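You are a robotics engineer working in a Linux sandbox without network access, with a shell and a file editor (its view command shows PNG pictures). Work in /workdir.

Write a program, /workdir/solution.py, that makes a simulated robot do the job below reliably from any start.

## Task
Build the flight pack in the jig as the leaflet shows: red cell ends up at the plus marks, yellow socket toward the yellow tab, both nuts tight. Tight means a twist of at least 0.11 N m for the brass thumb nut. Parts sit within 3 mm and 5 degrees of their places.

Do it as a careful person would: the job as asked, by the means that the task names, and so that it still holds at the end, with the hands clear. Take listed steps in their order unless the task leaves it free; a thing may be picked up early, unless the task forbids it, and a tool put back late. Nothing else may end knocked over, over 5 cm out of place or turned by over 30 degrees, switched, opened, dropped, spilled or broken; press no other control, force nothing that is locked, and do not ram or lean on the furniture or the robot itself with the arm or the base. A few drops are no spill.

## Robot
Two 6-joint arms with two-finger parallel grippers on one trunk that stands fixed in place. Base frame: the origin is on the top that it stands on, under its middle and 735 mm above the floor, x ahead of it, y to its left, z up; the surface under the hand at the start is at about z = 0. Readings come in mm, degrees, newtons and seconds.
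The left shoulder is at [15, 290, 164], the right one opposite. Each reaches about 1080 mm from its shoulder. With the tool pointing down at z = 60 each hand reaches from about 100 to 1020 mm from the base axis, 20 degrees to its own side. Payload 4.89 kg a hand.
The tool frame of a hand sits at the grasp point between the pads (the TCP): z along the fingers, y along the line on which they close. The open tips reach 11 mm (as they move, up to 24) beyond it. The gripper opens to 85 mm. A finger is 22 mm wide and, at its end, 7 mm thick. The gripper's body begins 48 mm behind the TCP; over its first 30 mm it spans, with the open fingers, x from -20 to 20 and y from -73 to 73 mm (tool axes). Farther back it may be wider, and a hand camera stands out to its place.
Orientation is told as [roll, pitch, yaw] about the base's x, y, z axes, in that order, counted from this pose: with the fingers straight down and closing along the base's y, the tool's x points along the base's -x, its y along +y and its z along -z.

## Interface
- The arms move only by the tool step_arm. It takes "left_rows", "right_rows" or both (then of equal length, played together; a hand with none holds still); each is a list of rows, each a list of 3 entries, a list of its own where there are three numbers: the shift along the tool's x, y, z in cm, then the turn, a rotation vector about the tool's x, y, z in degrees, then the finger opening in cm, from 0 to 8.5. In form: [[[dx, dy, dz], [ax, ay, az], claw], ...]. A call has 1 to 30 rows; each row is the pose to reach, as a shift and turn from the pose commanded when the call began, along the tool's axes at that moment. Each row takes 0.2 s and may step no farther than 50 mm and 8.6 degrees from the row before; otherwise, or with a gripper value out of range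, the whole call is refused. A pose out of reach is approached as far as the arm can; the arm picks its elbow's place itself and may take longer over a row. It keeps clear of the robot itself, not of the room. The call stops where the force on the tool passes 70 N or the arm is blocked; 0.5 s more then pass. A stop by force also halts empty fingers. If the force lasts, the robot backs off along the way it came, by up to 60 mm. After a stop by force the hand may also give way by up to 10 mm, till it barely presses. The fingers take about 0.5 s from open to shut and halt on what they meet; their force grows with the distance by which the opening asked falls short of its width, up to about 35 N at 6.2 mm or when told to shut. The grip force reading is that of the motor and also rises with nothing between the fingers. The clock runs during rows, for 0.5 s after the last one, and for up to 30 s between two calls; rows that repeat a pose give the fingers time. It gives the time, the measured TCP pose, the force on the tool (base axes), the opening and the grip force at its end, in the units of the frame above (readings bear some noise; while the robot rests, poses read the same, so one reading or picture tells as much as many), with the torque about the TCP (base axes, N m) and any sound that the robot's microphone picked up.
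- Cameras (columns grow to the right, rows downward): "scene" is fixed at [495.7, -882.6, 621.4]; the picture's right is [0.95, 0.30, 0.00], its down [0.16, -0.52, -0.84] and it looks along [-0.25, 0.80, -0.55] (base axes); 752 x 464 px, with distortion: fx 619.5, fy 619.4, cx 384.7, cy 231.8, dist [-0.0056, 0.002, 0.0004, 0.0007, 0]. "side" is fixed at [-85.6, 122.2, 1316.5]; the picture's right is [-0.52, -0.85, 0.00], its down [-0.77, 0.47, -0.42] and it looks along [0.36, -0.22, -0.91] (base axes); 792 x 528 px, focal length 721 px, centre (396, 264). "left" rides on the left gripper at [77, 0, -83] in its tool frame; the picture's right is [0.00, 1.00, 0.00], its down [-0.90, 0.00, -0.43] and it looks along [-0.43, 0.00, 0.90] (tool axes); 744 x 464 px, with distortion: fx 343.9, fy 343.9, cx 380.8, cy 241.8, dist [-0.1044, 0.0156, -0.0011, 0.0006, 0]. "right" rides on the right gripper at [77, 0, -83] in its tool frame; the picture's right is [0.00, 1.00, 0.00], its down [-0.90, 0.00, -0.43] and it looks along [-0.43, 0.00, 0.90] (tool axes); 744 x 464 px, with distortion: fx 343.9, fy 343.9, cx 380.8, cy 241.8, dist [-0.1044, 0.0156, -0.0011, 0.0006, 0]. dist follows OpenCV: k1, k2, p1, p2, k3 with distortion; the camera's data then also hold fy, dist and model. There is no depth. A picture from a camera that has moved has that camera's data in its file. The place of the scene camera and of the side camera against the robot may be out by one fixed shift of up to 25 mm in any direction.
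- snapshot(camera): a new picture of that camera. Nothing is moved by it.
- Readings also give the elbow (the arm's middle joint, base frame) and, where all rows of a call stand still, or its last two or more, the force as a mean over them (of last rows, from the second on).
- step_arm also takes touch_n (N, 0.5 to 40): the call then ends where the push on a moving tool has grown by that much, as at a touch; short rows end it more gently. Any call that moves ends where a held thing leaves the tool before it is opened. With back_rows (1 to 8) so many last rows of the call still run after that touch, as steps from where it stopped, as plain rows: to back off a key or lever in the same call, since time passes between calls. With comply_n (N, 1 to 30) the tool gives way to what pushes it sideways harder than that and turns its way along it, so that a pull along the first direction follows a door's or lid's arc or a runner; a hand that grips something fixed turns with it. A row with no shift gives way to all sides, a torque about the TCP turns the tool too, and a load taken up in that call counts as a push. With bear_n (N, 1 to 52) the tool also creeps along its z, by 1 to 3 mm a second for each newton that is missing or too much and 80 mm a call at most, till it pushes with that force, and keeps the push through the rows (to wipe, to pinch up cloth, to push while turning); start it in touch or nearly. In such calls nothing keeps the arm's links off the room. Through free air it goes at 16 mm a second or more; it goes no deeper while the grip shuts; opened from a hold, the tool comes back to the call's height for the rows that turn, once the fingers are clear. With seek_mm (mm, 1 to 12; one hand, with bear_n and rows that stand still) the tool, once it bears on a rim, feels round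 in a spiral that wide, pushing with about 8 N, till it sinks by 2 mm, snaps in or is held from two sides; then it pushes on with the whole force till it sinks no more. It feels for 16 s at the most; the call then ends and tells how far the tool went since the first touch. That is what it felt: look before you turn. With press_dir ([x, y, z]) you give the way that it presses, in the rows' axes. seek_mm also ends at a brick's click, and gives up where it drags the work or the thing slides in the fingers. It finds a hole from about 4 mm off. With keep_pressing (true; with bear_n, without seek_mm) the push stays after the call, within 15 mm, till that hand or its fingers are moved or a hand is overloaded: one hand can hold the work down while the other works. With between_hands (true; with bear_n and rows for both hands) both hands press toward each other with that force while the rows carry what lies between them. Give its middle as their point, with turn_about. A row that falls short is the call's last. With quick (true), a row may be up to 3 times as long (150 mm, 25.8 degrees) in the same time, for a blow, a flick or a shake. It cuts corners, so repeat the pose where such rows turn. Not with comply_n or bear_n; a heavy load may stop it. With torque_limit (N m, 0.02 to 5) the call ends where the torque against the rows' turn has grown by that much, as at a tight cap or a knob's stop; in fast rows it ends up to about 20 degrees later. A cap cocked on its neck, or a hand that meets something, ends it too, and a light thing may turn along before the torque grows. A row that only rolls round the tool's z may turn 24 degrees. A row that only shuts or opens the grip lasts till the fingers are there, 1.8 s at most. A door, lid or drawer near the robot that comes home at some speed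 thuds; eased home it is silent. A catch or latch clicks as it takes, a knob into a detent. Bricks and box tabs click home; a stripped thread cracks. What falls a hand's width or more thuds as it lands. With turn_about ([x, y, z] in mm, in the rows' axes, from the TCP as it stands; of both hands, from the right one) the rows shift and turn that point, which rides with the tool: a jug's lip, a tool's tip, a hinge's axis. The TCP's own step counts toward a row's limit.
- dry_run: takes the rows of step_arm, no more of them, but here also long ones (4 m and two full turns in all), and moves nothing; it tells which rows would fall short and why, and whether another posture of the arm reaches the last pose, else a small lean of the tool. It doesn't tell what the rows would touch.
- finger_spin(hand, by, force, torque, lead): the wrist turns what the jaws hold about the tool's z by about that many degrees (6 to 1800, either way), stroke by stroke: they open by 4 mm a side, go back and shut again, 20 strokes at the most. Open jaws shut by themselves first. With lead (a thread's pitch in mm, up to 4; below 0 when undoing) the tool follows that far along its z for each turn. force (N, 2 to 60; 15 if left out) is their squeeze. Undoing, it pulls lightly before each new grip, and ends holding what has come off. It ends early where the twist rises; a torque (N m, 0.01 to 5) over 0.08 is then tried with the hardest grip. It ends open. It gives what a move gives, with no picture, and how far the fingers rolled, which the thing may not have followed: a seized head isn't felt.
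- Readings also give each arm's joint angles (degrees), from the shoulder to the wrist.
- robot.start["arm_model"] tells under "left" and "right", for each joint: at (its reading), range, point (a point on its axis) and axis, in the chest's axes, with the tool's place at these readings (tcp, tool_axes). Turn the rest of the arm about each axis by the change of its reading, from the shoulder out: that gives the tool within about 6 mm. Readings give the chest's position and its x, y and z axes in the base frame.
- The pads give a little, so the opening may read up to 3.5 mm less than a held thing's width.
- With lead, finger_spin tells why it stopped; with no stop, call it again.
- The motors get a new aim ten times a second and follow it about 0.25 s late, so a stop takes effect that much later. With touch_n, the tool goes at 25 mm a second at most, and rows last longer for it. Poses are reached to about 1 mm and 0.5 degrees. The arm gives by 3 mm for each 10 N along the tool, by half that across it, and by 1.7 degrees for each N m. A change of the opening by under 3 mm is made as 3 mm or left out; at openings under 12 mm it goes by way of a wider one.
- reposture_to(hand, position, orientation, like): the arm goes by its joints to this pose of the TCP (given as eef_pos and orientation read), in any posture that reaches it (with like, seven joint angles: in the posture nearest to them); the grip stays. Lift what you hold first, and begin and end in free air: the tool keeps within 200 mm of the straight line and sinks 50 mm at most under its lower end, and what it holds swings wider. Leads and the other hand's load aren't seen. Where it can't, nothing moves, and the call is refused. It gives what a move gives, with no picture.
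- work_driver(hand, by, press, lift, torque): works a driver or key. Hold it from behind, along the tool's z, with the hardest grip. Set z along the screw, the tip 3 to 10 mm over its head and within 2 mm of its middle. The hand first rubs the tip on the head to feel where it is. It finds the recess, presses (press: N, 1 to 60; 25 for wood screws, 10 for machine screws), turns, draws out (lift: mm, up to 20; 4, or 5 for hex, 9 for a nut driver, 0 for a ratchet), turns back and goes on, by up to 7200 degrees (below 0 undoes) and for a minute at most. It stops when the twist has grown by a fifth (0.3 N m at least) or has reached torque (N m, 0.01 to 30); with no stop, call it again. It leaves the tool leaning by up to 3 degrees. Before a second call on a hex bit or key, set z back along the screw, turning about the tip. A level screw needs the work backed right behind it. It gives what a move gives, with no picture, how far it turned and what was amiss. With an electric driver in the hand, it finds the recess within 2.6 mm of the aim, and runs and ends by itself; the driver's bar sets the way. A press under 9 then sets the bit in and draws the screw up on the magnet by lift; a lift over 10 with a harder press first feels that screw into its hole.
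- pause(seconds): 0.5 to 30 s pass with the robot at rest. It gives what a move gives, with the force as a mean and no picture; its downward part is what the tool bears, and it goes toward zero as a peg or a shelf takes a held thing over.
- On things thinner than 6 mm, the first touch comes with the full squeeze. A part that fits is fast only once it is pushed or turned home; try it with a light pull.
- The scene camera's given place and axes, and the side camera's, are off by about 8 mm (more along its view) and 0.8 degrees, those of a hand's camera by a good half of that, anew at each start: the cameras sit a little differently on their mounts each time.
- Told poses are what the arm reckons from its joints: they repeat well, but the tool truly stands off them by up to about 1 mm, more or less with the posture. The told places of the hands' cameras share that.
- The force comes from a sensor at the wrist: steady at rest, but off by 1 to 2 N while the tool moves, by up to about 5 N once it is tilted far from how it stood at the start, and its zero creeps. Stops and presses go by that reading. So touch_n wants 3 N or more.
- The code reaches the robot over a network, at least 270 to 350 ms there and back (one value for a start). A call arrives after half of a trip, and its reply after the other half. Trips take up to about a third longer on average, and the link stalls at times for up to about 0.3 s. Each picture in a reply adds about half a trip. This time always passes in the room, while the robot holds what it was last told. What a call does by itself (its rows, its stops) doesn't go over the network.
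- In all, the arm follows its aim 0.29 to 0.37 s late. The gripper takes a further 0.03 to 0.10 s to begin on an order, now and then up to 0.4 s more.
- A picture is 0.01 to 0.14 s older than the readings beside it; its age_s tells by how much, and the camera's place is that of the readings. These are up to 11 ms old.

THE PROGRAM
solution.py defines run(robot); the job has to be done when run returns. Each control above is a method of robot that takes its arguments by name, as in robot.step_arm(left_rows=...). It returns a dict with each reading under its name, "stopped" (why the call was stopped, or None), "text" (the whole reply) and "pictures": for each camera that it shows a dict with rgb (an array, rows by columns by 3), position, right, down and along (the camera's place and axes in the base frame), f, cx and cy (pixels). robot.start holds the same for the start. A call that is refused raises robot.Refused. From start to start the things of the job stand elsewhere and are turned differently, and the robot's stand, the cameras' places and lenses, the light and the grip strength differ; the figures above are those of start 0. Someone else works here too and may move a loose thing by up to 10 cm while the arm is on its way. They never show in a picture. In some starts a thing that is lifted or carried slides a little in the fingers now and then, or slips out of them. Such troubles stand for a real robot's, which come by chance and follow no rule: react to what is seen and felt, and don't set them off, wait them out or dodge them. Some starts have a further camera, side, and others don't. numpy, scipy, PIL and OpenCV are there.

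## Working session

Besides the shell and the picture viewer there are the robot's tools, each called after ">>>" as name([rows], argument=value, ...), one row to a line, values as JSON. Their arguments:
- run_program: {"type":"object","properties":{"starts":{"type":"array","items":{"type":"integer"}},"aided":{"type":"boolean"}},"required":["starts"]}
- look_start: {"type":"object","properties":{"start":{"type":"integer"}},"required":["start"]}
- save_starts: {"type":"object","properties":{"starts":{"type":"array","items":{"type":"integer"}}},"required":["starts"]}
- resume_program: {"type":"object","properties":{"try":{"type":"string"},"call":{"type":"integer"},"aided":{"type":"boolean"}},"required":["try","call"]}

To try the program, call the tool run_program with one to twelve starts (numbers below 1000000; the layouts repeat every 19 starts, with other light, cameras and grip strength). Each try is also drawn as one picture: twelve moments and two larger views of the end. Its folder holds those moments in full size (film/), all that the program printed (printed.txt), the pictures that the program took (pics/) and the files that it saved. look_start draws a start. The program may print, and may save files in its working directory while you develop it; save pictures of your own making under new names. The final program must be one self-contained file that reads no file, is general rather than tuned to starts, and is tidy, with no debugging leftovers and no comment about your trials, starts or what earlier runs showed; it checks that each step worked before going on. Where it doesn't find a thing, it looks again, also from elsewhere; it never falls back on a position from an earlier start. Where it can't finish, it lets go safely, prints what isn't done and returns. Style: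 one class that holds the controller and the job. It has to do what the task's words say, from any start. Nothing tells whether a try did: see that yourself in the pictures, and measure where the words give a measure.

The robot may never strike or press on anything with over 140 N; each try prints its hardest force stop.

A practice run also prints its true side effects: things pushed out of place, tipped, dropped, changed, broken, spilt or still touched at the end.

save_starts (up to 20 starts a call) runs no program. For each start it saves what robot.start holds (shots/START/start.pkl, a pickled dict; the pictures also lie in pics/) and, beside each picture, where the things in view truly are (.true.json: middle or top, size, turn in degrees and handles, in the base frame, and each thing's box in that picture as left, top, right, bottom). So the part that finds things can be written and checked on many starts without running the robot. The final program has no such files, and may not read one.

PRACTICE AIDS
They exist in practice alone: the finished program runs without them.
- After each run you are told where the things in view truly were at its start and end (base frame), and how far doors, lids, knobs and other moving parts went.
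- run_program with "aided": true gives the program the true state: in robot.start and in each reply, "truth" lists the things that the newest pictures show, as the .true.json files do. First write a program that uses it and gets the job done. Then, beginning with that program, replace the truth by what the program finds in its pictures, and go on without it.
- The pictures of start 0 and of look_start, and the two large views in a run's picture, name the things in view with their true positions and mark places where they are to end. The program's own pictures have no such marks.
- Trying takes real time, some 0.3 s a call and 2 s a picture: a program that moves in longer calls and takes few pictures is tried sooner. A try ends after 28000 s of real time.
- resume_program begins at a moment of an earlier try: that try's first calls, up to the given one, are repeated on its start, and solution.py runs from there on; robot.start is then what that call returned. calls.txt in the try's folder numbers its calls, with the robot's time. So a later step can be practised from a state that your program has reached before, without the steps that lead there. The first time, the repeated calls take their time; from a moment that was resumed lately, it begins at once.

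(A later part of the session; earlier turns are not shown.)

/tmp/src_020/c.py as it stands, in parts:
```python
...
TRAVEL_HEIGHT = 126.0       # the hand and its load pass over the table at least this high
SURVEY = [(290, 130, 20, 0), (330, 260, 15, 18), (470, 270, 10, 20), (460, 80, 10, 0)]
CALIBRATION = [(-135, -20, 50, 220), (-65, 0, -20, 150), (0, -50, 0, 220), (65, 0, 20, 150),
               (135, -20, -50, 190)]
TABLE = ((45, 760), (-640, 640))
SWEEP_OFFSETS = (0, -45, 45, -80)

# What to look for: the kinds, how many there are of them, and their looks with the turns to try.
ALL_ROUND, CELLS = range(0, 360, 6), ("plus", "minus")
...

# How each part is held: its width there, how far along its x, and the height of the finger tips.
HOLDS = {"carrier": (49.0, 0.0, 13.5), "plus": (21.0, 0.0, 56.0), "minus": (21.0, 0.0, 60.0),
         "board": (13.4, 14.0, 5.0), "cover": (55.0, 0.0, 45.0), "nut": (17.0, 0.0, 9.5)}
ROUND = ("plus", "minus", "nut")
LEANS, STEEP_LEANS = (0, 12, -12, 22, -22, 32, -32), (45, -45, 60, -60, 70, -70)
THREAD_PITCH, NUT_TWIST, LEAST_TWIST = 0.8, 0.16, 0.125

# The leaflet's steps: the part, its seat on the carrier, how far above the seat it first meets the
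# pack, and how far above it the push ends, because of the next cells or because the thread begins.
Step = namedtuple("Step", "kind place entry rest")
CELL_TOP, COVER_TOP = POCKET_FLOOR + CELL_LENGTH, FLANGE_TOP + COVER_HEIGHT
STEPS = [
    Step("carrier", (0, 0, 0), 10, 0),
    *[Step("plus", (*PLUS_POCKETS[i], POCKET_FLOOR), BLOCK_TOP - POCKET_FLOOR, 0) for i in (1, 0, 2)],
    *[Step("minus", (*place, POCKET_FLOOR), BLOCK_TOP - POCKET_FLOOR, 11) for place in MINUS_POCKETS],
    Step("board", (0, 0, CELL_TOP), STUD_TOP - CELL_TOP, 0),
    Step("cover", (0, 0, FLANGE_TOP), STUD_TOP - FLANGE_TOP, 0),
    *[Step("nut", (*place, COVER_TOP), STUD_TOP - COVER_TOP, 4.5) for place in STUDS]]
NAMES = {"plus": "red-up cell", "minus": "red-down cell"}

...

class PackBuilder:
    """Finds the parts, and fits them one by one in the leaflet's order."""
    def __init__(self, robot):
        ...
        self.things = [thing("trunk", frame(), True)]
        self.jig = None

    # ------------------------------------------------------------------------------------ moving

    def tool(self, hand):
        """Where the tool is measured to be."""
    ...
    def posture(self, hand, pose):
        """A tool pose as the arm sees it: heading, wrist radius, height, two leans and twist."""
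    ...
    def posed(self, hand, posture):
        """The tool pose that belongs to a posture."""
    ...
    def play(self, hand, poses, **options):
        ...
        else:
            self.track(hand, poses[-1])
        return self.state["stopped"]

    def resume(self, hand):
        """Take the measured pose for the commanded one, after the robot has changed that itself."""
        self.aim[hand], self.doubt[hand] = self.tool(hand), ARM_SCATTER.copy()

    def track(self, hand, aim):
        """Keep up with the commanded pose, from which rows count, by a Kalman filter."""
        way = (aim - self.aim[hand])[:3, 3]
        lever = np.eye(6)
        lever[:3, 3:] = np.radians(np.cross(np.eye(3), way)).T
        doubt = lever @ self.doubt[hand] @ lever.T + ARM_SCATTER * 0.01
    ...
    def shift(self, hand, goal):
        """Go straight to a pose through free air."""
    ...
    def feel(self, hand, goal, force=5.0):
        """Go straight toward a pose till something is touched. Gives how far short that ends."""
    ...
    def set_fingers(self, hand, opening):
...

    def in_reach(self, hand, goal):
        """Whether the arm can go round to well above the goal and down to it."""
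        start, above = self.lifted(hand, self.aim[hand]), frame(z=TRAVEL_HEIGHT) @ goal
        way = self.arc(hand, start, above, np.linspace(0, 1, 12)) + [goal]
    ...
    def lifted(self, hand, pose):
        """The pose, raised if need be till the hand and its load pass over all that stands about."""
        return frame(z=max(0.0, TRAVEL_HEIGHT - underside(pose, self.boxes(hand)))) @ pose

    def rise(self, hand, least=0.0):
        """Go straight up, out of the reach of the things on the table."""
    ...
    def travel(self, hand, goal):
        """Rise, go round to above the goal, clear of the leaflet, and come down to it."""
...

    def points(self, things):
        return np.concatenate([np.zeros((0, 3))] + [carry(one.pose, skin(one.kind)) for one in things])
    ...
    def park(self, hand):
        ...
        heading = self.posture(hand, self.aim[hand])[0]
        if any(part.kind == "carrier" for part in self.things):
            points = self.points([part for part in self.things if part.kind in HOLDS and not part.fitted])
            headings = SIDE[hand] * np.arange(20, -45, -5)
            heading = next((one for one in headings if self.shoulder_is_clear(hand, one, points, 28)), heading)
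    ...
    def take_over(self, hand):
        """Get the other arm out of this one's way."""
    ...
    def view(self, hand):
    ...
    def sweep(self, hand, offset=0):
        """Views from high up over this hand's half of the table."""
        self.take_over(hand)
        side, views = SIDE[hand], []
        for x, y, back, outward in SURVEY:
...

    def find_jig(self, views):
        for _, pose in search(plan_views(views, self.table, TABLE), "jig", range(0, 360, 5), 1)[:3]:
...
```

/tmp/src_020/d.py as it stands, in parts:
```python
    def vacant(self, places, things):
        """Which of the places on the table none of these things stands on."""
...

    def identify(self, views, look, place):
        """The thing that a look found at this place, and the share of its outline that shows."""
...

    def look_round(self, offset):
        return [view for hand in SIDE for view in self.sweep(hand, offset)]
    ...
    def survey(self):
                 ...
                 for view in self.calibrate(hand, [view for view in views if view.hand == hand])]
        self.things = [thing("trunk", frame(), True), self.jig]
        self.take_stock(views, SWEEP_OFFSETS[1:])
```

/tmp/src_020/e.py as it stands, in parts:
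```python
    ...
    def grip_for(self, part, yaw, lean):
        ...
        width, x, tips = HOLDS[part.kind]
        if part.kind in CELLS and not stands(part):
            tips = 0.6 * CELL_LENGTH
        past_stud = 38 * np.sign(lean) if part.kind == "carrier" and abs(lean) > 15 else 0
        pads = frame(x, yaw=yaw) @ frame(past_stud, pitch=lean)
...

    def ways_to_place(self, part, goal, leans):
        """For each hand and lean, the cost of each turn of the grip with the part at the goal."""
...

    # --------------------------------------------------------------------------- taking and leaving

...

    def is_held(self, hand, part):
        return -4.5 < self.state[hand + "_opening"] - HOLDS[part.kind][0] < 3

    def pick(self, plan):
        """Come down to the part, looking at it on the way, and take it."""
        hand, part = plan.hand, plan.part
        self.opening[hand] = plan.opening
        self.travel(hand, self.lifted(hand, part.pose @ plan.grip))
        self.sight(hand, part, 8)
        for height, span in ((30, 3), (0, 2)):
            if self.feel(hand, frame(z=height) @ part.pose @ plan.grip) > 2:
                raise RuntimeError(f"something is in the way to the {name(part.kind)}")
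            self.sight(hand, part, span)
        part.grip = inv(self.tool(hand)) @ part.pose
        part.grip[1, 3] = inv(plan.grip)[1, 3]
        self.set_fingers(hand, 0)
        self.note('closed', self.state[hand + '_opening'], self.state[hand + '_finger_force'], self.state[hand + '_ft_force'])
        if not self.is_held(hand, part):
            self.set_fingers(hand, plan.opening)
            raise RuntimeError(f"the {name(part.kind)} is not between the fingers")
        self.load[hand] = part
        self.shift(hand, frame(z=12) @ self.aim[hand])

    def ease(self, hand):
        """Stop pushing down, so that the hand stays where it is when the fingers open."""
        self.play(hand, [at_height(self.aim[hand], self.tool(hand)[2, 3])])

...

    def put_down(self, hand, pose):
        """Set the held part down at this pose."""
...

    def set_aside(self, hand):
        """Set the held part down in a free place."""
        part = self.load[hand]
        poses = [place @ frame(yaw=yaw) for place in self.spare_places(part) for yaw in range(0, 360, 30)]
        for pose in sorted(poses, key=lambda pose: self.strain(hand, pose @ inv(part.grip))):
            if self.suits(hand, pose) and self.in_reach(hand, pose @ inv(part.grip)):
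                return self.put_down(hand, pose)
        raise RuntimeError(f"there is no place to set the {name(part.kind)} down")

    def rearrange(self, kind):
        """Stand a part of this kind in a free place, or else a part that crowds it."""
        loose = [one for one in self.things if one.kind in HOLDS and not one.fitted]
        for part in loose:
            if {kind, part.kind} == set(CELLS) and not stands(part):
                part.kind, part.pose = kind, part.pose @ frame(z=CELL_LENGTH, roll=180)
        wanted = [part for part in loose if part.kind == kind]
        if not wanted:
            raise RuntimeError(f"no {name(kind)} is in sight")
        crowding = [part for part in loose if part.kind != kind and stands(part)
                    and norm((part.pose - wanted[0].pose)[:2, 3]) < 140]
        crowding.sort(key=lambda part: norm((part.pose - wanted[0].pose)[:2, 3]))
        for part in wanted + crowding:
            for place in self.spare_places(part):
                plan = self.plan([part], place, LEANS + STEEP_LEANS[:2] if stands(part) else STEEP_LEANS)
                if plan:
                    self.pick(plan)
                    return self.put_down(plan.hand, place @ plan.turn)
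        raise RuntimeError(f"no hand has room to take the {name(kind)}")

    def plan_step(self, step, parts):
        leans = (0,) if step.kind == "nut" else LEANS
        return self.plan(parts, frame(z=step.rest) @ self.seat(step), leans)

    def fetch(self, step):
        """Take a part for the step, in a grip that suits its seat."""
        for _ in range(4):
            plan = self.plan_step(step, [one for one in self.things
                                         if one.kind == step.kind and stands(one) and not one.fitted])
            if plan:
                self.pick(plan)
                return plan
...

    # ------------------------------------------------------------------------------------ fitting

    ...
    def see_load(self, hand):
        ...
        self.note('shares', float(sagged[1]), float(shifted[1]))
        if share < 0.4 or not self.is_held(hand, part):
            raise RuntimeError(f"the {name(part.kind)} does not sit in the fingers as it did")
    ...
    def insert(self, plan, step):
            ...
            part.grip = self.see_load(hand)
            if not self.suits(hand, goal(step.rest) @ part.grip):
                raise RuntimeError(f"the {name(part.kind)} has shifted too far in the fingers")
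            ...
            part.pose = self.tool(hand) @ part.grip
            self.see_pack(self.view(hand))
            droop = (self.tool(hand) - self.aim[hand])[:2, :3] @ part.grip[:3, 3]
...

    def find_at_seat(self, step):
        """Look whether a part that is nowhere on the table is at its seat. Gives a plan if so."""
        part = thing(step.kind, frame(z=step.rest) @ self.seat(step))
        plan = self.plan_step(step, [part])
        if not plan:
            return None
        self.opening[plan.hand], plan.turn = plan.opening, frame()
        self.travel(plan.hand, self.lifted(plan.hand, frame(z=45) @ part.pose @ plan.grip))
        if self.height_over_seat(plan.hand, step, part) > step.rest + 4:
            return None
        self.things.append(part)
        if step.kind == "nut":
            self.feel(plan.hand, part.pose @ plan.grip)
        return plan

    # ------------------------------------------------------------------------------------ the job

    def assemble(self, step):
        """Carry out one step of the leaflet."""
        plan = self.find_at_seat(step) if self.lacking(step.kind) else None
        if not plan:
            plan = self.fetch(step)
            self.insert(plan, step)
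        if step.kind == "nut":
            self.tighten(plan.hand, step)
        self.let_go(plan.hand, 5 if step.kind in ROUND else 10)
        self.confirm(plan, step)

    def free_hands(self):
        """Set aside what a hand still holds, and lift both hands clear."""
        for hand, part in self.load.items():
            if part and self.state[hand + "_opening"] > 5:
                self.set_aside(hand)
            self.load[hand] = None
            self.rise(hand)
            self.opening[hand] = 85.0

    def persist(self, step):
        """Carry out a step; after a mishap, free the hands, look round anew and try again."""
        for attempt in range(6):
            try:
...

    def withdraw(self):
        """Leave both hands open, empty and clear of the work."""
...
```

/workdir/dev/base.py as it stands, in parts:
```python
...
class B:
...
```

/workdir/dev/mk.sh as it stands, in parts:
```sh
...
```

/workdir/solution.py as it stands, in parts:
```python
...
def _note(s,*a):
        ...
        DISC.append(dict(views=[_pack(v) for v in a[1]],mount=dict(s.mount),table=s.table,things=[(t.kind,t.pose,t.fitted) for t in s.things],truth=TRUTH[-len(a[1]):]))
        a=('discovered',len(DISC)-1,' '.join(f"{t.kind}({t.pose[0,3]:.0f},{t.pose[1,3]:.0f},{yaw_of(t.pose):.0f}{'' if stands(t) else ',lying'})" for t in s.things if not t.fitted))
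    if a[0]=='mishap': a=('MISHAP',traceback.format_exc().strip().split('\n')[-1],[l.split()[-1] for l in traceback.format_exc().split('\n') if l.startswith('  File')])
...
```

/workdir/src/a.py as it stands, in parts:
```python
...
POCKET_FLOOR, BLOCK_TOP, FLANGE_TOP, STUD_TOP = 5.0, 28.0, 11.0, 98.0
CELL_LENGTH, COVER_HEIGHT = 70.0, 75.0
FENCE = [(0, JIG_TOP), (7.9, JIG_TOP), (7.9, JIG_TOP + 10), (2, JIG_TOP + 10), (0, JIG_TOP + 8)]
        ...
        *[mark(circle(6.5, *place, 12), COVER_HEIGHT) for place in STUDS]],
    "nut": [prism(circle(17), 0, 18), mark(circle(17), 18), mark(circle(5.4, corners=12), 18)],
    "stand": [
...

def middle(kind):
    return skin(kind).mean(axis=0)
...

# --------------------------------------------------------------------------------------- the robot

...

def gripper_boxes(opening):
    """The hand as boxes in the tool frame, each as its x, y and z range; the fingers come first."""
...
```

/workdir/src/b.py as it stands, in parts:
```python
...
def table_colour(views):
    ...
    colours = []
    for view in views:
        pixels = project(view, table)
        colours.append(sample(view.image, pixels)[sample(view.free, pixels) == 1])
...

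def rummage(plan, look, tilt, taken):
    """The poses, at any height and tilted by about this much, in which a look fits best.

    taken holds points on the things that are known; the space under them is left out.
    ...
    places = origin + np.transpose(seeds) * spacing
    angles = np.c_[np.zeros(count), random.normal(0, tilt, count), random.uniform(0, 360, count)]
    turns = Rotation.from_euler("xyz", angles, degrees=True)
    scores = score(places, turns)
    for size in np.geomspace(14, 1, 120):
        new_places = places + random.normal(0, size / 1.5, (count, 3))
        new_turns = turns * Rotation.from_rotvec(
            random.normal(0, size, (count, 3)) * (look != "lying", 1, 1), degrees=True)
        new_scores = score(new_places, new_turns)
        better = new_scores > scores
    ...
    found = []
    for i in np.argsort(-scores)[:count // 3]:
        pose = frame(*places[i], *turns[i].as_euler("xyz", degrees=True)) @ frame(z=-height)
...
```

```bash
cd /workdir && cp -r src /tmp/src_021pre && cat dev/ed.py && python3 - <<'EOF'
exec(open('dev/ed.py').read())
# ---------------------------------------------------------------- a.py
sub('a.py','CELL_LENGTH, COVER_HEIGHT = 70.0, 75.0','CELL_LENGTH, COVER_HEIGHT, NUT_HEIGHT = 70.0, 75.0, 18.0')
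sub('a.py','''    "nut": [prism(circle(17), 0, 18), mark(circle(17), 18), mark(circle(5.4, corners=12), 18)],''',
'''    "nut": [prism(circle(17), 0, NUT_HEIGHT), mark(circle(17), NUT_HEIGHT),
            mark(circle(5.4, corners=12), NUT_HEIGHT)],''')
between('a.py','def middle(kind):','# --------------------------------------------------------------------------------------- the robot','''CELLS, ROUND = ("plus", "minus"), ("plus", "minus", "nut")
NAMES = {"plus": "red-up cell", "minus": "red-down cell"}
OTHER_WAY_UP = {"plus": "minus", "minus": "plus", "nut": "nut"}
LYING_CELL, LYING_NUT = frame(-CELL_LENGTH / 2, 0, 10.5, pitch=90), frame(-NUT_HEIGHT / 2, 0, 8.5, pitch=90)


def name(kind):
    return NAMES.get(kind, kind)


def thing(kind, pose, fitted=False):
    return SimpleNamespace(kind=kind, pose=pose, fitted=fitted)


def middle(part):
    points = skin(part.kind)
    return carry(part.pose, (points.min(axis=0) + points.max(axis=0)) / 2)


def stands(part):
    return tilt_of(part.pose) < 4


def relabel(part):
    """Tell a round part's pose from its other end."""
    length = NUT_HEIGHT if part.kind == "nut" else CELL_LENGTH
    part.kind, part.pose = OTHER_WAY_UP[part.kind], part.pose @ frame(z=length, roll=180)


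def straighten(part):
    """Tell a round part's pose from its lower end, with y level, and upright if it nearly is."""
    if part.kind in ROUND:
        if tilt_of(part.pose) > 90:
            relabel(part)
        (x, y, _), half = part.pose[:3, 2], (NUT_HEIGHT if part.kind == "nut" else CELL_LENGTH) / 2
        part.pose = frame(*carry(part.pose, (0, 0, half)), pitch=0 if stands(part) else tilt_of(part.pose),
                          yaw=np.degrees(np.arctan2(y, x))) @ frame(z=-half)


def overlap(part, other):
    """The share of a part's core that lies well inside of another thing."""
    core = carry(inv(other.pose), (carry(part.pose, skin(part.kind)) + middle(part)) / 2)
    return np.any([(core @ piece.planes[:, :3].T + piece.planes[:, 3] < -2).all(axis=1)
                   for piece in SHAPES[other.kind] if piece.planes is not None], axis=0).mean()


''')
# ---------------------------------------------------------------- b.py
sub('b.py','''def rummage(plan, look, tilt, taken):
    """The poses, at any height and tilted by about this much, in which a look fits best.
''','''def rummage(plan, look, taken):
    """The poses, at any height and tilt, in which a look fits best.
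''')
sub('b.py','''    angles = np.c_[np.zeros(count), random.normal(0, tilt, count), random.uniform(0, 360, count)]
    turns = Rotation.from_euler("xyz", angles, degrees=True)
''','''    tilt, axes = {"lying": (50, (0, 1, 1)), "nut": (0, (0, 0, 0))}.get(look, (15, (1, 1, 1)))
    angles = np.c_[np.zeros(count), random.normal(0, tilt, count), random.uniform(0, 360, count)]
    turns = Rotation.from_euler("xyz", angles * axes, degrees=True)
''')
sub('b.py','''        new_turns = turns * Rotation.from_rotvec(
            random.normal(0, size, (count, 3)) * (look != "lying", 1, 1), degrees=True)
''','''        new_turns = turns * Rotation.from_rotvec(random.normal(0, size, (count, 3)) * axes, degrees=True)
''')
sub('b.py','np.argsort(-scores)[:count // 3]:','np.argsort(-scores):')
# ---------------------------------------------------------------- c.py
between('c.py','# What to look for:','# How each part is held','''# What to look for: the kinds, how many there are of them, the share of the outline that leaves no
# doubt, and their looks with the turns to try.
Search = namedtuple("Search", "kinds total sure looks")
ALL_ROUND = range(0, 360, 6)
SEARCHES = [Search(("leaflet",), 1, 0.0, {"leaflet": range(-42, 43, 3)}),
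            Search(("stand",), 1, 0.5, {"stand": range(0, 180, 6)}),
            Search(("carrier",), 1, 0.55, {"carrier": ALL_ROUND}),
            Search(("cover",), 1, 0.65, {"cover": ALL_ROUND}),
            Search(("board",), 1, 0.68, {"board": ALL_ROUND}),
            Search(CELLS, 6, 0.6, {"upright": [0], "lying": ALL_ROUND}),
            Search(("nut",), 2, 0.72, {"nut": [0]})]
POSES_OF_LOOK = {"lying": [LYING_CELL],
                 "nut": [frame()] + [frame(yaw=yaw) @ LYING_NUT for yaw in range(0, 180, 30)]}

''')
sub('c.py','''ROUND = ("plus", "minus", "nut")
LEANS, STEEP_LEANS = (0, 12, -12, 22, -22, 32, -32), (45, -45, 60, -60, 70, -70)
''','''LEANS = (0, 12, -12, 22, -22, 32, -32)

# Where a part can be pinched however it lies: its width there, and a frame whose y runs across it.
CELL_PINCHES = [(21.0, frame(z=z)) for z in (42, 56, 28, 14)] + [(CELL_LENGTH, frame(z=35, roll=90))]
PINCHES = {"carrier": [(49.0, frame(x, z=21)) for x in (0, -38, 38)], "cover": [(55.0, frame(z=53))],
           "board": [(13.4, frame(14, z=11))], "plus": CELL_PINCHES, "minus": CELL_PINCHES,
           "nut": [(17.0, frame(z=z)) for z in (9, 13, 5)] + [(NUT_HEIGHT, frame(z=9, roll=90))]}

# How a part can be left on the table, each way with its cost: best upright, else on its side.
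CELL_RESTS = [(0, frame())] + [(150, LYING_CELL @ frame(yaw=spin)) for spin in range(0, 360, 15)]
RESTS = {"plus": CELL_RESTS, "minus": CELL_RESTS,
         "nut": [(0, frame()), (0, frame(z=NUT_HEIGHT, roll=180))]
         + [(150, LYING_NUT @ frame(yaw=spin)) for spin in range(0, 360, 15)]}

''')
between('c.py','NAMES = {"plus"','class PackBuilder:','\n\n')
sub('c.py','''        self.jig = None

''','''        self.jig = self.last_part = self.last_hand = None
        self.headroom = TRAVEL_HEIGHT

''')
sub('c.py','''            self.track(hand, poses[-1])
        return self.state["stopped"]
''','''            self.track(hand, poses[-1])
        part = self.load[hand]
        if part:
            part.pose = self.tool(hand) @ part.grip
            if not self.is_between_fingers(hand, part.width):
                self.load[hand] = None
                raise RuntimeError(f"the {name(part.kind)} has slipped out of the fingers")
        return self.state["stopped"]

    def is_between_fingers(self, hand, width):
        return -4.5 < self.state[hand + "_opening"] - width < 3.5
''')
sub('c.py','max(0.0, TRAVEL_HEIGHT - underside(pose','max(0.0, self.headroom - underside(pose')
sub('c.py','''        if any(part.kind == "carrier" for part in self.things):
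            points = self.points([part for part in self.things if part.kind in HOLDS and not part.fitted])
''','''        if any(part.kind == "carrier" for part in self.things):
            points = self.points(self.loose())
''')
sub('c.py','''    def points(self, things):''','''    def loose(self):
        return [one for one in self.things if not one.fitted]

    def points(self, things):''')
sub('c.py','''    def find_jig(self, views):''','''    def look_about(self, hand, spot):
        """Views from all round a spot, as far as the hand can get there."""
        self.take_over(hand)
        views, points = [], self.points(self.things)
        for twist, x, y, z in ROUND_ABOUT:
            above = self.posture(hand, frame(*spot[:2], z) @ DOWN)
            pose = self.lifted(hand, self.posed(hand, np.r_[above[:5], twist]) @ frame(x, y))
            if self.strain(hand, pose) < np.inf and self.room(pose, 85, points) > 20 \\
                    and self.in_reach(hand, pose, 0):
                self.travel(hand, pose)
                views.append(self.view(hand))
        return views

    def find_jig(self, views):''')
between('c.py','''        self.take_over(hand)
        views, sightings = list(views), []''','''        for view in views:
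            pose, share = fit([view], "jig", self.jig.pose, (20''','''        views, sightings = views + self.look_about(hand, self.jig.pose[:3, 3]), []
''')
sub('c.py','''CALIBRATION = [''','''ROUND_ABOUT = [''')
sub('c.py','''    def in_reach(self, hand, goal):
        """Whether the arm can go round to well above the goal and down to it."""
        start, above = self.lifted(hand, self.aim[hand]), frame(z=TRAVEL_HEIGHT) @ goal''','''    def in_reach(self, hand, goal, over=TRAVEL_HEIGHT):
        """Whether the arm can go round to this far over the goal and down to it."""
        start, above = self.lifted(hand, self.aim[hand]), frame(z=over) @ goal''')
# ---------------------------------------------------------------- d.py
between('d.py','    def identify(','    def look_round(','''    def identify(self, views, look, place, span):
        """The thing that a look found within span of this place, and the share of its outline that shows."""
        if look == "leaflet":
            return thing(look, fit(views, look, place, (8, 15, 0, 0, 0, 5), self.things)[0]), 1.0
        if look == "upright":
            place = frame(z=self.floor_at(place)) @ place
        kind = self.polarity(views, place) if look == "upright" else "plus" if look == "lying" else look
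        fits = []
        for start in POSES_OF_LOOK.get(look, [frame()]):
            found = thing(kind, place @ start)
            for scale in (1, 0.5, 0.25):
                found.pose, share = fit(views, kind, found.pose, np.multiply(span, scale), self.things,
                                        frame(*middle(found)))
            fits.append((found, share))
        found, share = best(fits)
        straighten(found)
        if kind in CELLS and tilt_of(found.pose) < 45:
            found.kind = self.polarity(views, found.pose)
        self.note('identify', look, found.kind, middle(found), yaw_of(found.pose), tilt_of(found.pose), share, np.array([s for _, s in fits]))
        return found, share

    def lacking(self, kind):
        """Whether fewer things like this are known than there are."""
        wanted = next(entry for entry in SEARCHES if kind in entry.kinds)
        return sum(one.kind in wanted.kinds for one in self.things) < wanted.total

    def seek(self, views, plan, wanted):
        """Candidates for parts that stand or lie flat in the open."""
        under = "stand" if wanted.kinds == CELLS else None
        free = self.vacant(plan.places, [one for one in self.things if one.kind != under])
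        places = [(score, look, place) for look, yaws in wanted.looks.items()
                  for score, place in search(plan, look, yaws, free)]
        places = sorted(places, key=lambda entry: -entry[0])[:2 * wanted.total + 1]
        self.note('score', [(look, round(float(score), 2)) for score, look, _ in places])
        return [self.identify(views, look, place, (10, 10, 0, 0, 0, 12)) for _, look, place in places]

    def hunt(self, views, kind):
        """Candidates, however they lie, for a part that has fallen where the last one was handled."""
        look = "lying" if kind in CELLS else kind
        green = [one for one in self.things if kind in CELLS and one.kind in (*CELLS, "board")]
        plan = plan_views([without(view, green) for view in views], self.table,
                          [(at - 160, at + 160) for at in middle(self.last_part)[:2]])
        return [self.identify(views, look, place, (8, 8, 10, 12, 12, 10))
                for place in rummage(plan, look, self.points(self.things))[:4]]

    def admit(self, candidates, least):
        """Note the clearest of the candidates, as long as they are lacking and have room."""
        for found, share in sorted(candidates, key=lambda entry: -entry[1]):
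            hollow = ("stand", "carrier") if found.kind in CELLS else ("stand",)
            solids = [one for one in self.things if one.kind not in hollow and found.kind != "cover"]
            if share > least and self.lacking(found.kind) and all(overlap(found, one) < 0.15 for one in solids):
                found.fitted = found.kind not in HOLDS
                self.things.append(found)

    def discover(self, views):
        """Find all that is not yet part of the pack. Tells whether nothing is lacking."""
        self.things = [one for one in self.things if one.fitted]
        plan = plan_views(views, self.table, TABLE)
        for wanted in SEARCHES:
            kind = wanted.kinds[0]
            candidates = self.seek(views, plan, wanted) if self.lacking(kind) else []
            self.admit(candidates, wanted.sure)
            if self.lacking(kind) and kind in HOLDS:
                self.admit(candidates + self.hunt(views, kind), 0.5)
        self.note('discovered', views)
        return not any(self.lacking(wanted.kinds[0]) for wanted in SEARCHES)

''')
sub('d.py','''        self.things = [thing("trunk", frame(), True), self.jig]
''','''        self.things.append(self.jig)
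        self.last_part, self.last_hand = self.jig, "left"
''')
EOF
grep -n "ROUND_ABOUT" -A2 src/c.py | head; sed -n '/def calibrate/,/+8p/p' src/c.py | head -12
```

```text
def sub(fn,*pairs):
    s=open('/workdir/src/'+fn).read()
    for a,b in zip(pairs[::2],pairs[1::2]):
        assert s.count(a)==1,(s.count(a),a)
        s=s.replace(a,b)
    open('/workdir/src/'+fn,'w').write(s)
def between(fn,a,b,new):
    s=open('/workdir/src/'+fn).read(); i=s.index(a); j=s.index(b,i+1)
    open('/workdir/src/'+fn,'w').write(s[:i]+new+s[j:])
8:ROUND_ABOUT = [(-135, -20, 50, 220), (-65, 0, -20, 150), (0, -50, 0, 220), (65, 0, 20, 150),
9-               (135, -20, -50, 190)]
10-TABLE = ((45, 760), (-640, 640))
--
276:        for twist, x, y, z in ROUND_ABOUT:
277-            above = self.posture(hand, frame(*spot[:2], z) @ DOWN)
278-            pose = self.lifted(hand, self.posed(hand, np.r_[above[:5], twist]) @ frame(x, y))
    def calibrate(self, hand, views):
        """Work out how the camera sits on the hand, from these views and more all round the jig."""
        views, sightings = views + self.look_about(hand, self.jig.pose[:3, 3]), []
        for view in views:
            pose, share = fit([view], "jig", self.jig.pose, (20, 20, 22, 0, 0, 3))
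            pose, share = fit([view], "jig", pose, (3, 3, 3, 2, 2, 1))
            slopes = edge_evidence([view], "jig", pose, (), frame(*pose[:3, 3]), 2)[1]
            if share > 0.6 and len(slopes) > 150:
                arm = np.array((1, 1, 1, 0.1, 0.1, 0.1)) * (0.3 + 0.004 * norm((view.tool - pose)[:2, 3]))
                doubt = inv(slopes.T @ slopes) + np.diag(arm ** 2)
                sightings.append((view.tool, inv(view.camera) @ pose, np.linalg.cholesky(inv(doubt)).T))
        if len(sightings) < 5:
```

```bash
cd /workdir && python3 - <<'EOF'
exec(open('dev/ed.py').read())
sub('a.py','''    points = skin(part.kind)
    return carry(part.pose, (points.min(axis=0) + points.max(axis=0)) / 2)
''','''    return carry(part.pose, skin(part.kind).mean(axis=0))
''')
sub('a.py','''def gripper_boxes(opening):''','''@lru_cache(maxsize=64)
def gripper_boxes(opening):''')
sub('e.py','''        if part.kind in CELLS and not stands(part):
            tips = 0.6 * CELL_LENGTH
''','')
between('e.py','    def ways_to_place(','    # --------------------------------------------------------------------------- taking and leaving','''    def suits(self, hand, part, pose, width):
        """Whether the hand has room to stand at this pose while it holds the part."""
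        return self.strain(hand, pose) < np.inf and self.room(pose, width + 3, self.obstacles(part, pose)) > 0.5

    def ways_to_place(self, part, goal):
        """For each hand and lean, the cost of each turn of the grip with the part at the goal."""
        width, points, ways = HOLDS[part.kind][0], self.obstacles(part, goal), {}
        leans = [lean for lean in ((0,) if part.kind == "nut" else LEANS)
                 if clearance(self.grip_for(part, 0, lean), gripper_boxes(width + 8), skin(part.kind)) > 2]
        for lean, yaw in product(leans, range(0, 360, 15 if part.kind in ROUND else 180)):
            pose = goal @ self.grip_for(part, yaw, lean)
            strains = {hand: self.strain(hand, pose) for hand in SIDE}
            room = self.room(pose, width + 5, points) if min(strains.values()) < np.inf else 0
            for hand, strain in strains.items():
                if room > 1 and strain < np.inf:
                    ways.setdefault((hand, lean), {})[yaw] = 30 / min(room, 6) + strain
        return ways

    def ways_to_take(self, part, grip, width, points, costs):
        """The plans for a grip, with each hand in costs, opened as wide as there is room."""
        costs = {hand: cost + self.strain(hand, part.pose @ grip) for hand, cost in costs.items()}
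        for spare in (16, 8) if min(costs.values()) < np.inf else ():
            opening = min(width + spare, 85)
            room = min(self.room(part.pose @ grip, opening, points), spare / 2)
            for hand, cost in costs.items():
                if room > 1.5 and cost < np.inf:
                    yield SimpleNamespace(cost=cost + 40 / room, hand=hand, part=part, grip=grip, width=width,
                                          opening=opening)

    def ways_to_fit(self, part, goal):
        """The plans by which one grip takes a standing part from where it is to the goal."""
        points, turns = self.obstacles(part, part.pose), range(0, 360, 15 if part.kind in ROUND else 180)
        for ((hand, lean), costs), yaw in product(self.ways_to_place(part, goal).items(), turns):
            last_yaw = min(costs, key=costs.get) if part.kind in ROUND else yaw
            for plan in self.ways_to_take(part, self.grip_for(part, yaw, lean), HOLDS[part.kind][0], points,
                                          {hand: costs.get(last_yaw, np.inf)}):
                plan.turn = frame(yaw=last_yaw - yaw)
                yield plan

    def rest_for(self, kind, grip, width):
        """The cost and the pose of the best way to leave a part on the table out of this grip."""
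        ways = [(np.inf, frame())]
        for cost, rest in RESTS.get(kind, [(0, frame())]):
            tilt = 180 - tilt_of(rest @ grip)
            if tilt < 62 and underside(rest @ grip, gripper_boxes(width + 10)) > 1:
                ways.append((cost + tilt ** 2 / 60, rest))
        return min(ways, key=lambda way: way[0])

    def ways_to_clear(self, part):
        """The plans by which a part, however it lies, can be taken to be set down elsewhere."""
        points, spins = self.obstacles(part, part.pose), range(0, 180, 30 if part.kind in ROUND else 180)
        for (width, pinch), spin, lean in product(PINCHES[part.kind], spins, range(0, 360, 15)):
            pads = frame(yaw=spin) @ pinch @ frame(pitch=lean)
            if tilt_of(part.pose @ pads) > 50 or abs((part.pose @ pads)[2, 1]) > 0.55:
                continue
            for depth, twist in product((8, 3, -2), (0, 180)):
                grip = pads @ frame(z=finger_reach(width) - depth, yaw=twist) @ DOWN
                cost = self.rest_for(part.kind, grip, width)[0] + 2 * (8 - depth) + 40 * abs((part.pose @ grip)[2, 1])
                if cost < np.inf and clearance(grip, gripper_boxes(width + 8), skin(part.kind)) > 2:
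                    yield from self.ways_to_take(part, grip, width, points, dict.fromkeys(SIDE, cost))

    def choose(self, plans, ends_well):
        """The roomiest and plainest of the plans that an arm can carry out."""
        tried = []
        for plan in sorted(plans, key=lambda plan: plan.cost):
            choice = (plan.hand, id(plan.part), round(tilt_of(plan.grip)))
            if tried.count(choice) < 6:
                tried.append(choice)
                self.take_over(plan.hand)
                if self.in_reach(plan.hand, plan.part.pose @ plan.grip) and ends_well(plan):
                    self.note('plan', plan.part.kind, plan.hand, plan.part.pose[:3, 3], 'tilt', round(180 - tilt_of(plan.part.pose @ plan.grip)), 'lean', round(180 - tilt_of(plan.grip)), 'at', plan.grip[:3, 3], 'open', plan.opening, 'cost', float(plan.cost), len(tried))
                    return plan
        return None

    def plan_step(self, step, parts):
        goal = frame(z=step.rest) @ self.seat(step)
        return self.choose([plan for part in parts for plan in self.ways_to_fit(part, goal)],
                           lambda plan: self.in_reach(plan.hand, goal @ plan.turn @ plan.grip))

    def spare_places(self, part):
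        """A few free places on the table where the part could stand, the nearest first."""
        places = np.array(list(product(range(200, 481, 20), range(-280, 281, 20))), float)
        size = norm(skin(part.kind)[:, :2], axis=1).max()
        gap = cKDTree(self.points(self.others(part))[:, :2]).query(places)[0] - size
        merit = np.minimum(gap, 60) - 0.1 * norm(places - part.pose[:2, 3], axis=1)
        cramped = np.min([norm(places - base, axis=1) for base in self.base.values()], axis=0) < 270
        merit[(gap < 20) | cramped | ~self.vacant(places, self.others(part))] = -np.inf
        for _ in range(5):
            if merit.max() > -np.inf:
                place = places[merit.argmax()]
                merit[norm(places - place, axis=1) < 70] = -np.inf
                yield frame(*place)

    def spare_pose(self, hand, part, grip, width):
        """A pose in a free place in which the hand can leave the part out of this grip, if there is one."""
        rest = self.rest_for(part.kind, grip, width)[1]
        for place in self.spare_places(part):
            poses = [place @ frame(yaw=yaw) @ rest for yaw in range(0, 360, 20)]
            poses = [pose for pose in poses if self.suits(hand, part, pose @ grip, width + 8)]
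            for pose in sorted(poses, key=lambda pose: self.strain(hand, pose @ grip))[:2]:
                if self.in_reach(hand, pose @ grip):
                    return pose
        return None

''')
sub('e.py','''    def is_held(self, hand, part):
        return -4.5 < self.state[hand + "_opening"] - HOLDS[part.kind][0] < 3

''','')
between('e.py','    def pick(self, plan):','    def ease(self, hand):','''    def pick(self, plan):
        """Come down to the part, looking at it on the way, and take it."""
        hand, part = self.last_hand, self.last_part = plan.hand, plan.part
        across = (part.pose @ plan.grip)[:3, 1]
        back = (0, 0, 1) - across * across[2]
        self.opening[hand] = plan.opening
        self.travel(hand, self.lifted(hand, frame(*30 * back) @ part.pose @ plan.grip))
        self.sight(hand, part, 8)
        for height, span in ((30, 3), (0, 2)):
            if self.feel(hand, frame(*height * back) @ part.pose @ plan.grip) > 2:
                raise RuntimeError(f"something is in the way to the {name(part.kind)}")
            self.sight(hand, part, span)
        part.home, part.width, part.grip = part.pose, plan.width, inv(self.tool(hand)) @ part.pose
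        part.grip[1, 3] = inv(plan.grip)[1, 3]
        self.set_fingers(hand, 0)
        self.note('closed', self.state[hand + '_opening'], self.state[hand + '_finger_force'], self.state[hand + '_ft_force'])
        if not self.is_between_fingers(hand, part.width):
            self.set_fingers(hand, plan.opening)
            raise RuntimeError(f"the {name(part.kind)} is not between the fingers")
        self.load[hand] = part
        self.shift(hand, frame(z=12) @ self.aim[hand])

''')
between('e.py','    def put_down(self, hand, pose):','    # ------------------------------------------------------------------------------------ fitting','''    def set_aside(self, hand):
        """Set the held part down in a free place, or else where it came from."""
        part = self.load[hand]
        pose = self.spare_pose(hand, part, inv(part.grip), part.width)
        pose = part.home if pose is None else pose
        self.note('aside', pose[:3, 3], tilt_of(pose), 'tool tilt', 180 - tilt_of(pose @ inv(part.grip)))
        self.travel(hand, self.lifted(hand, pose @ inv(part.grip)))
        self.feel(hand, frame(z=-3) @ pose @ inv(part.grip), 6)
        self.ease(hand)
        self.let_go(hand, 10)
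        part.pose = pose
        straighten(part)

    def clear(self, parts):
        """Move the first of these parts that can be taken to a free place. Tells whether one could."""
        for part in parts:
            plan = self.choose(self.ways_to_clear(part), lambda plan: self.spare_pose(
                plan.hand, plan.part, plan.grip, plan.width) is not None)
            if plan:
                self.pick(plan)
                self.set_aside(plan.hand)
                return True
        return False

    def candidates(self, kind):
        """The loose parts that can serve as this kind; a cell may have to be turned over for it."""
        spare = [part for part in self.loose() if part.kind in CELLS and {kind, part.kind} == set(CELLS)]
        for part in sorted(spare, key=stands):
            if tilt_of(part.pose) > 60 or not any(one.kind == kind for one in self.loose()):
                relabel(part)
        return [part for part in self.loose() if part.kind == kind]

    def fetch(self, step):
        """Take a part for the step, in a grip that suits its seat; first clear what hinders that."""
        for _ in range(5):
            strays = [part for part in self.loose() if not self.vacant(middle(part)[None, :2], [self.jig])[0]]
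            if self.clear(strays):
                continue
            parts = self.candidates(step.kind)
            if not parts:
                raise RuntimeError(f"no {name(step.kind)} is in sight")
            plan = self.plan_step(step, [part for part in parts if stands(part)])
            if plan:
                self.pick(plan)
                return plan
            nearest = sorted(self.loose(), key=lambda part: norm(middle(part) - middle(parts[0])))
            if not self.clear(sorted(parts, key=stands) + nearest[1:4]):
                break
        raise RuntimeError(f"no hand has room to take the {name(step.kind)} to its seat")

''')
sub('e.py','''        if share < 0.4 or not self.is_held(hand, part):''','''        if share < 0.4:''')
sub('e.py','''            if not self.suits(hand, goal(step.rest) @ part.grip):''','''            if not self.suits(hand, part, goal(step.rest), part.width):''')
sub('e.py','''            part.pose = self.tool(hand) @ part.grip
            self.see_pack''','''            self.see_pack''')
between('e.py','    def find_at_seat(self, step):','    def withdraw(self):','''    def find_at_seat(self, step):
        """Look whether a part that is nowhere else is at its seat. Gives a plan if so."""
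        part = thing(step.kind, frame(z=step.rest) @ self.seat(step))
        self.things = [one for one in self.things if one.fitted or one.kind != step.kind or not stands(one)
                       or norm((one.pose - part.pose)[:2, 3]) > 4 or (one.pose - part.pose)[2, 3] > 4]
        plan = self.plan_step(step, [part]) if self.lacking(step.kind) else None
        if not plan:
            return None
        self.opening[plan.hand], plan.turn = plan.opening, frame()
        self.travel(plan.hand, self.lifted(plan.hand, frame(z=45) @ part.pose @ plan.grip))
        if self.height_over_seat(plan.hand, step, part) > step.rest + 4:
            return None
        self.things.append(part)
        if step.kind == "nut":
            self.feel(plan.hand, part.pose @ plan.grip)
        return plan

    # ------------------------------------------------------------------------------------ the job

    def assemble(self, step):
        """Carry out one step of the leaflet."""
        plan = self.find_at_seat(step)
        if not plan:
            plan = self.fetch(step)
            self.insert(plan, step)
        if step.kind == "nut":
            self.tighten(plan.hand, step)
        self.let_go(plan.hand, 5 if step.kind in ROUND else 10)
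        self.confirm(plan, step)

    def free_hands(self):
        """Set aside what a hand still holds, and lift both hands clear."""
        for hand in SIDE:
            if self.load[hand]:
                self.set_aside(hand)
            self.rise(hand)
            self.opening[hand] = 85.0

    def recover(self, offsets):
        """Free the hands and find the parts anew, looking closely where one was last handled."""
        self.free_hands()
        self.headroom = PILE_HEIGHT
        views = self.look_about(self.last_hand, middle(self.last_part))
        self.take_stock(views + self.look_round(offsets[0]), offsets[1:3])
        self.mind_headroom()

    def mind_headroom(self):
        self.headroom = max(TRAVEL_HEIGHT, self.points(self.loose())[:, 2].max(initial=0) + 16)

    def persist(self, step):
        """Carry out a step; after a mishap, recover and try again."""
        for attempt in range(7):
            try:
                if attempt:
                    self.recover(np.roll(SWEEP_OFFSETS, 1 - attempt))
                self.mind_headroom()
                return self.assemble(step)
            except (RuntimeError, self.robot.Refused) as mishap:
                print(f"While fitting the {name(step.kind)}: {mishap}.")
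                self.note('mishap')
        raise RuntimeError(f"the {name(step.kind)} could not be fitted")

''')
sub('e.py','''        self.take_stock(views + self.look_round(offsets[0]), offsets[1:3])
        self.mind_headroom()

    def mind_headroom(self):
        self.headroom = max(TRAVEL_HEIGHT, self.points(self.loose())[:, 2].max(initial=0) + 16)
''','''        self.take_stock(views + self.look_round(offsets[0]), offsets[1:3])
''','''                self.mind_headroom()
''','''                self.headroom = max(TRAVEL_HEIGHT, self.points(self.loose())[:, 2].max(initial=0) + 16)
''')
sub('c.py','''SURVEY = [''','''PILE_HEIGHT = 200.0         # and this high while it is not known what a fallen part lies on
SURVEY = [''')
EOF
sh dev/mk.sh && python3 -m pyflakes solution.py 2>&1 | head; cat dev/t6.py
```

```text
1495 solution.py
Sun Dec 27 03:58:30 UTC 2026
python3.13: No module named pyflakes
exec(open('dev/dv.py').read())
def trial(tag,b,V,T):
    t=time.process_time(); LOG.clear(); ok=b.discover(V)
    sh=[(l.split()[1],float(l.split()[-1])) for l in LOG if l.startswith('identify')]
    print(tag,len(V),ok,f'{time.process_time()-t:.0f}s',compare([x for x in b.things if not x.fitted],T),'|',' '.join(f'{k[0]}{s*100:.0f}' for k,s in sh),flush=True)
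for a in sys.argv[1:]:
    if a.startswith('009'):
        b,V,T=builder(f'runs/{a.replace("_","_start")}/survey.pkl')
        trial(a,b,[v for v in V if abs(v.tool[2,3]-330)<5],T)
    else:
        r,i=a.split(':'); b,V,T=load_disc(r,int(i)); trial(a,b,V,[x for t in T if t for x in t])
```

```bash
cd /workdir && python3 - <<'EOF'
exec(open('dev/ed.py').read())
between('e.py','''            strays = [part for part in self.loose() if not self.vacant''','''            plan = self.plan_step(step, [part for part in parts''','''            parts = self.candidates(step.kind)
            if self.clear([part for part in self.loose() if not self.vacant(middle(part)[None, :2], [self.jig])[0]]):
                continue
            if not parts:
                raise RuntimeError(f"no {name(step.kind)} is in sight")
''')
EOF
cat > dev/t6.py <<'EOF'
exec(open('dev/dv.py').read())
def trial(tag,b,V,T):
    t=time.process_time(); LOG.clear(); ok=b.discover(V)
    print(tag,len(V),ok,f'{time.process_time()-t:.0f}s',compare([x for x in b.things if not x.fitted],T),'|',' '.join(f'{k[0]}{s*100:.0f}'+(f'/{tl:.0f}' if tl>3 else '') for k,s,tl in IDS),flush=True); IDS.clear()
IDS=[]
def _n(s,*a):
    if a[0]=='identify':
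        IDS.append((a[1],a[6],a[5]))
        if VERB: print('    ',*[round(float(x),2) if isinstance(x,float) else x for x in a[1:]])
PackBuilder.note=_n
VERB='-v' in sys.argv
for a in sys.argv[1:]:
    if a=='-v': continue
    r,i,*spot=a.split(':'); b,V,T=load_disc(r,int(i)); b.last_part=thing('nut',frame(*map(float,spot))) if spot else b.jig
    b.things=[t for t in b.things if t.kind not in('stand','leaflet') or int(i)]
    for t in b.things: t.fitted|=t.kind in('stand','leaflet')
    trial(a,b,V,[x for t in T if t for x in t])
EOF
ls -d runs/01[5-9]* runs/02*; (python3 dev/t6.py 020_13:1:330:0 017_5:1:387:314 019_9:2:360:-97 019_8:1:517:-474 > /tmp/o1 2>&1 & python3 dev/t6.py -v 020_14:3:241:-14 020_14:4:281:-99 > /tmp/o2 2>&1; wait; cat /tmp/o1 /tmp/o2)
```

```text
runs/015_start0
runs/015_start1
runs/015_start11
runs/016_start1
runs/016_start11
runs/016_start2
runs/016_start3
runs/016_start4
runs/016_start5
runs/016_start6
runs/016_start7
runs/016_start8
runs/017_start11
runs/017_start2
runs/017_start4
runs/017_start5
runs/017_start7
runs/018_start11
runs/019_start10
runs/019_start11
runs/019_start3
runs/019_start6
runs/019_start8
runs/019_start9
runs/020_start11
runs/020_start12
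runs/020_start13
runs/020_start14
runs/020_start15
runs/020_start16
020_13:1:330:0 8 True 33s carr:1/-0 cove:1/0 boar:1/0 plus:1 plus:0 minu:1 minu:1 minu:0 plus:1 nut:1 nut:0 | c18 c21 c35/7 c70 c44/10 c24/45 c82 c42 b84 b55 u86 u72 u73 u78 u79 u73 n85 n88
017_5:1:387:314 8 True 22s cove:0/-0 boar:1/-0 minu:1!POL minu:1 plus:0 minu:1 minu:0 plus:1 nut:1 nut:0 | c72 c35 b85 b55 l90/90 u73 u80 u79 u74 u80 u23 l26/90 l38/90 n77 n76
019_9:2:360:-97 8 True 13s cove:1/0 boar:0/0 nut:1 nut:1 | c84 c42 b80 b48 n90 n84 n0
019_8:1:517:-474 8 True 12s cove:2/0 nut:0 nut:1 | c79 c44 n76 n77
     nut nut [222.03 -37.04   8.48] -143.32 90.0 0.9 [0.53 0.47 0.9  0.62 0.52 0.52 0.31]
020_14:3:241:-14 8 True 5s nut:1 | n90/90
     nut nut [279.35 -97.32   8.48] -128.78 90.0 0.77 [0.48 0.38 0.76 0.77 0.44 0.46 0.4 ]
020_14:4:281:-99 8 True 7s nut:1 | n77/90
```

```bash
cd /workdir && cat > dev/chaos.py <<'EOF'
SEED=1
CHANCE={'carrier':.8,'plus':.4,'minus':.4,'board':.9,'cover':.9,'nut':.7}
class Chaos(PackBuilder):
    """Lets parts fall on purpose, to practise the recovery."""
    when=None; drops=0
    def persist(s,step):
        s.drops=0; super().persist(step)
    def insert(s,plan,step):
        s.when=None
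        if s.drops<1 and s.rng.random()<CHANCE[step.kind]: s.when=int(s.rng.choice([0,1,1,1,1,2,2]))
        super().insert(plan,step)
    def play(s,hand,poses,**o):
        part=s.load[hand]
        if part and s.when is not None:
            s.when-=1
            if s.when<0:
                s.when=None; s.drops+=1
                poses=poses[:s.rng.integers(max(1,len(poses)//3),len(poses))+1]
                rows=s.rows(hand,poses)
                for r in rows[hand+'_rows'][-2:]: r[2]=min(8.5,(part.width+14)/10)
                s.state=s.robot.step_arm(**rows); s.resume(hand); s.note('DROP',part.kind,s.tool(hand)[:3,3])
                poses=[s.aim[hand]]*3; o={}
        return super().play(hand,poses,**o)
def run(robot):
    r=Counted(robot); b=r.b=Chaos(r); b.rng=np.random.default_rng([SEED,int(abs(robot.start['left_eef_pos'][1])*10)])
    try: b.build()
    except Exception: traceback.print_exc()
    _save()
EOF
python3 - <<'EOF'
s=open('/workdir/dev/common.py').read()
s=s.replace('''{'' if stands(t) else ',lying'}''','''{'' if abs(t.pose[2,3])<6 else ',z%.0f'%t.pose[2,3]}{'' if stands(t) else ',tilt%.0f'%tilt_of(t.pose)}''')
open('/workdir/dev/common.py','w').write(s)
EOF
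sh dev/mk.sh
```

```text
1494 solution.py
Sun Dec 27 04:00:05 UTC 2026
```

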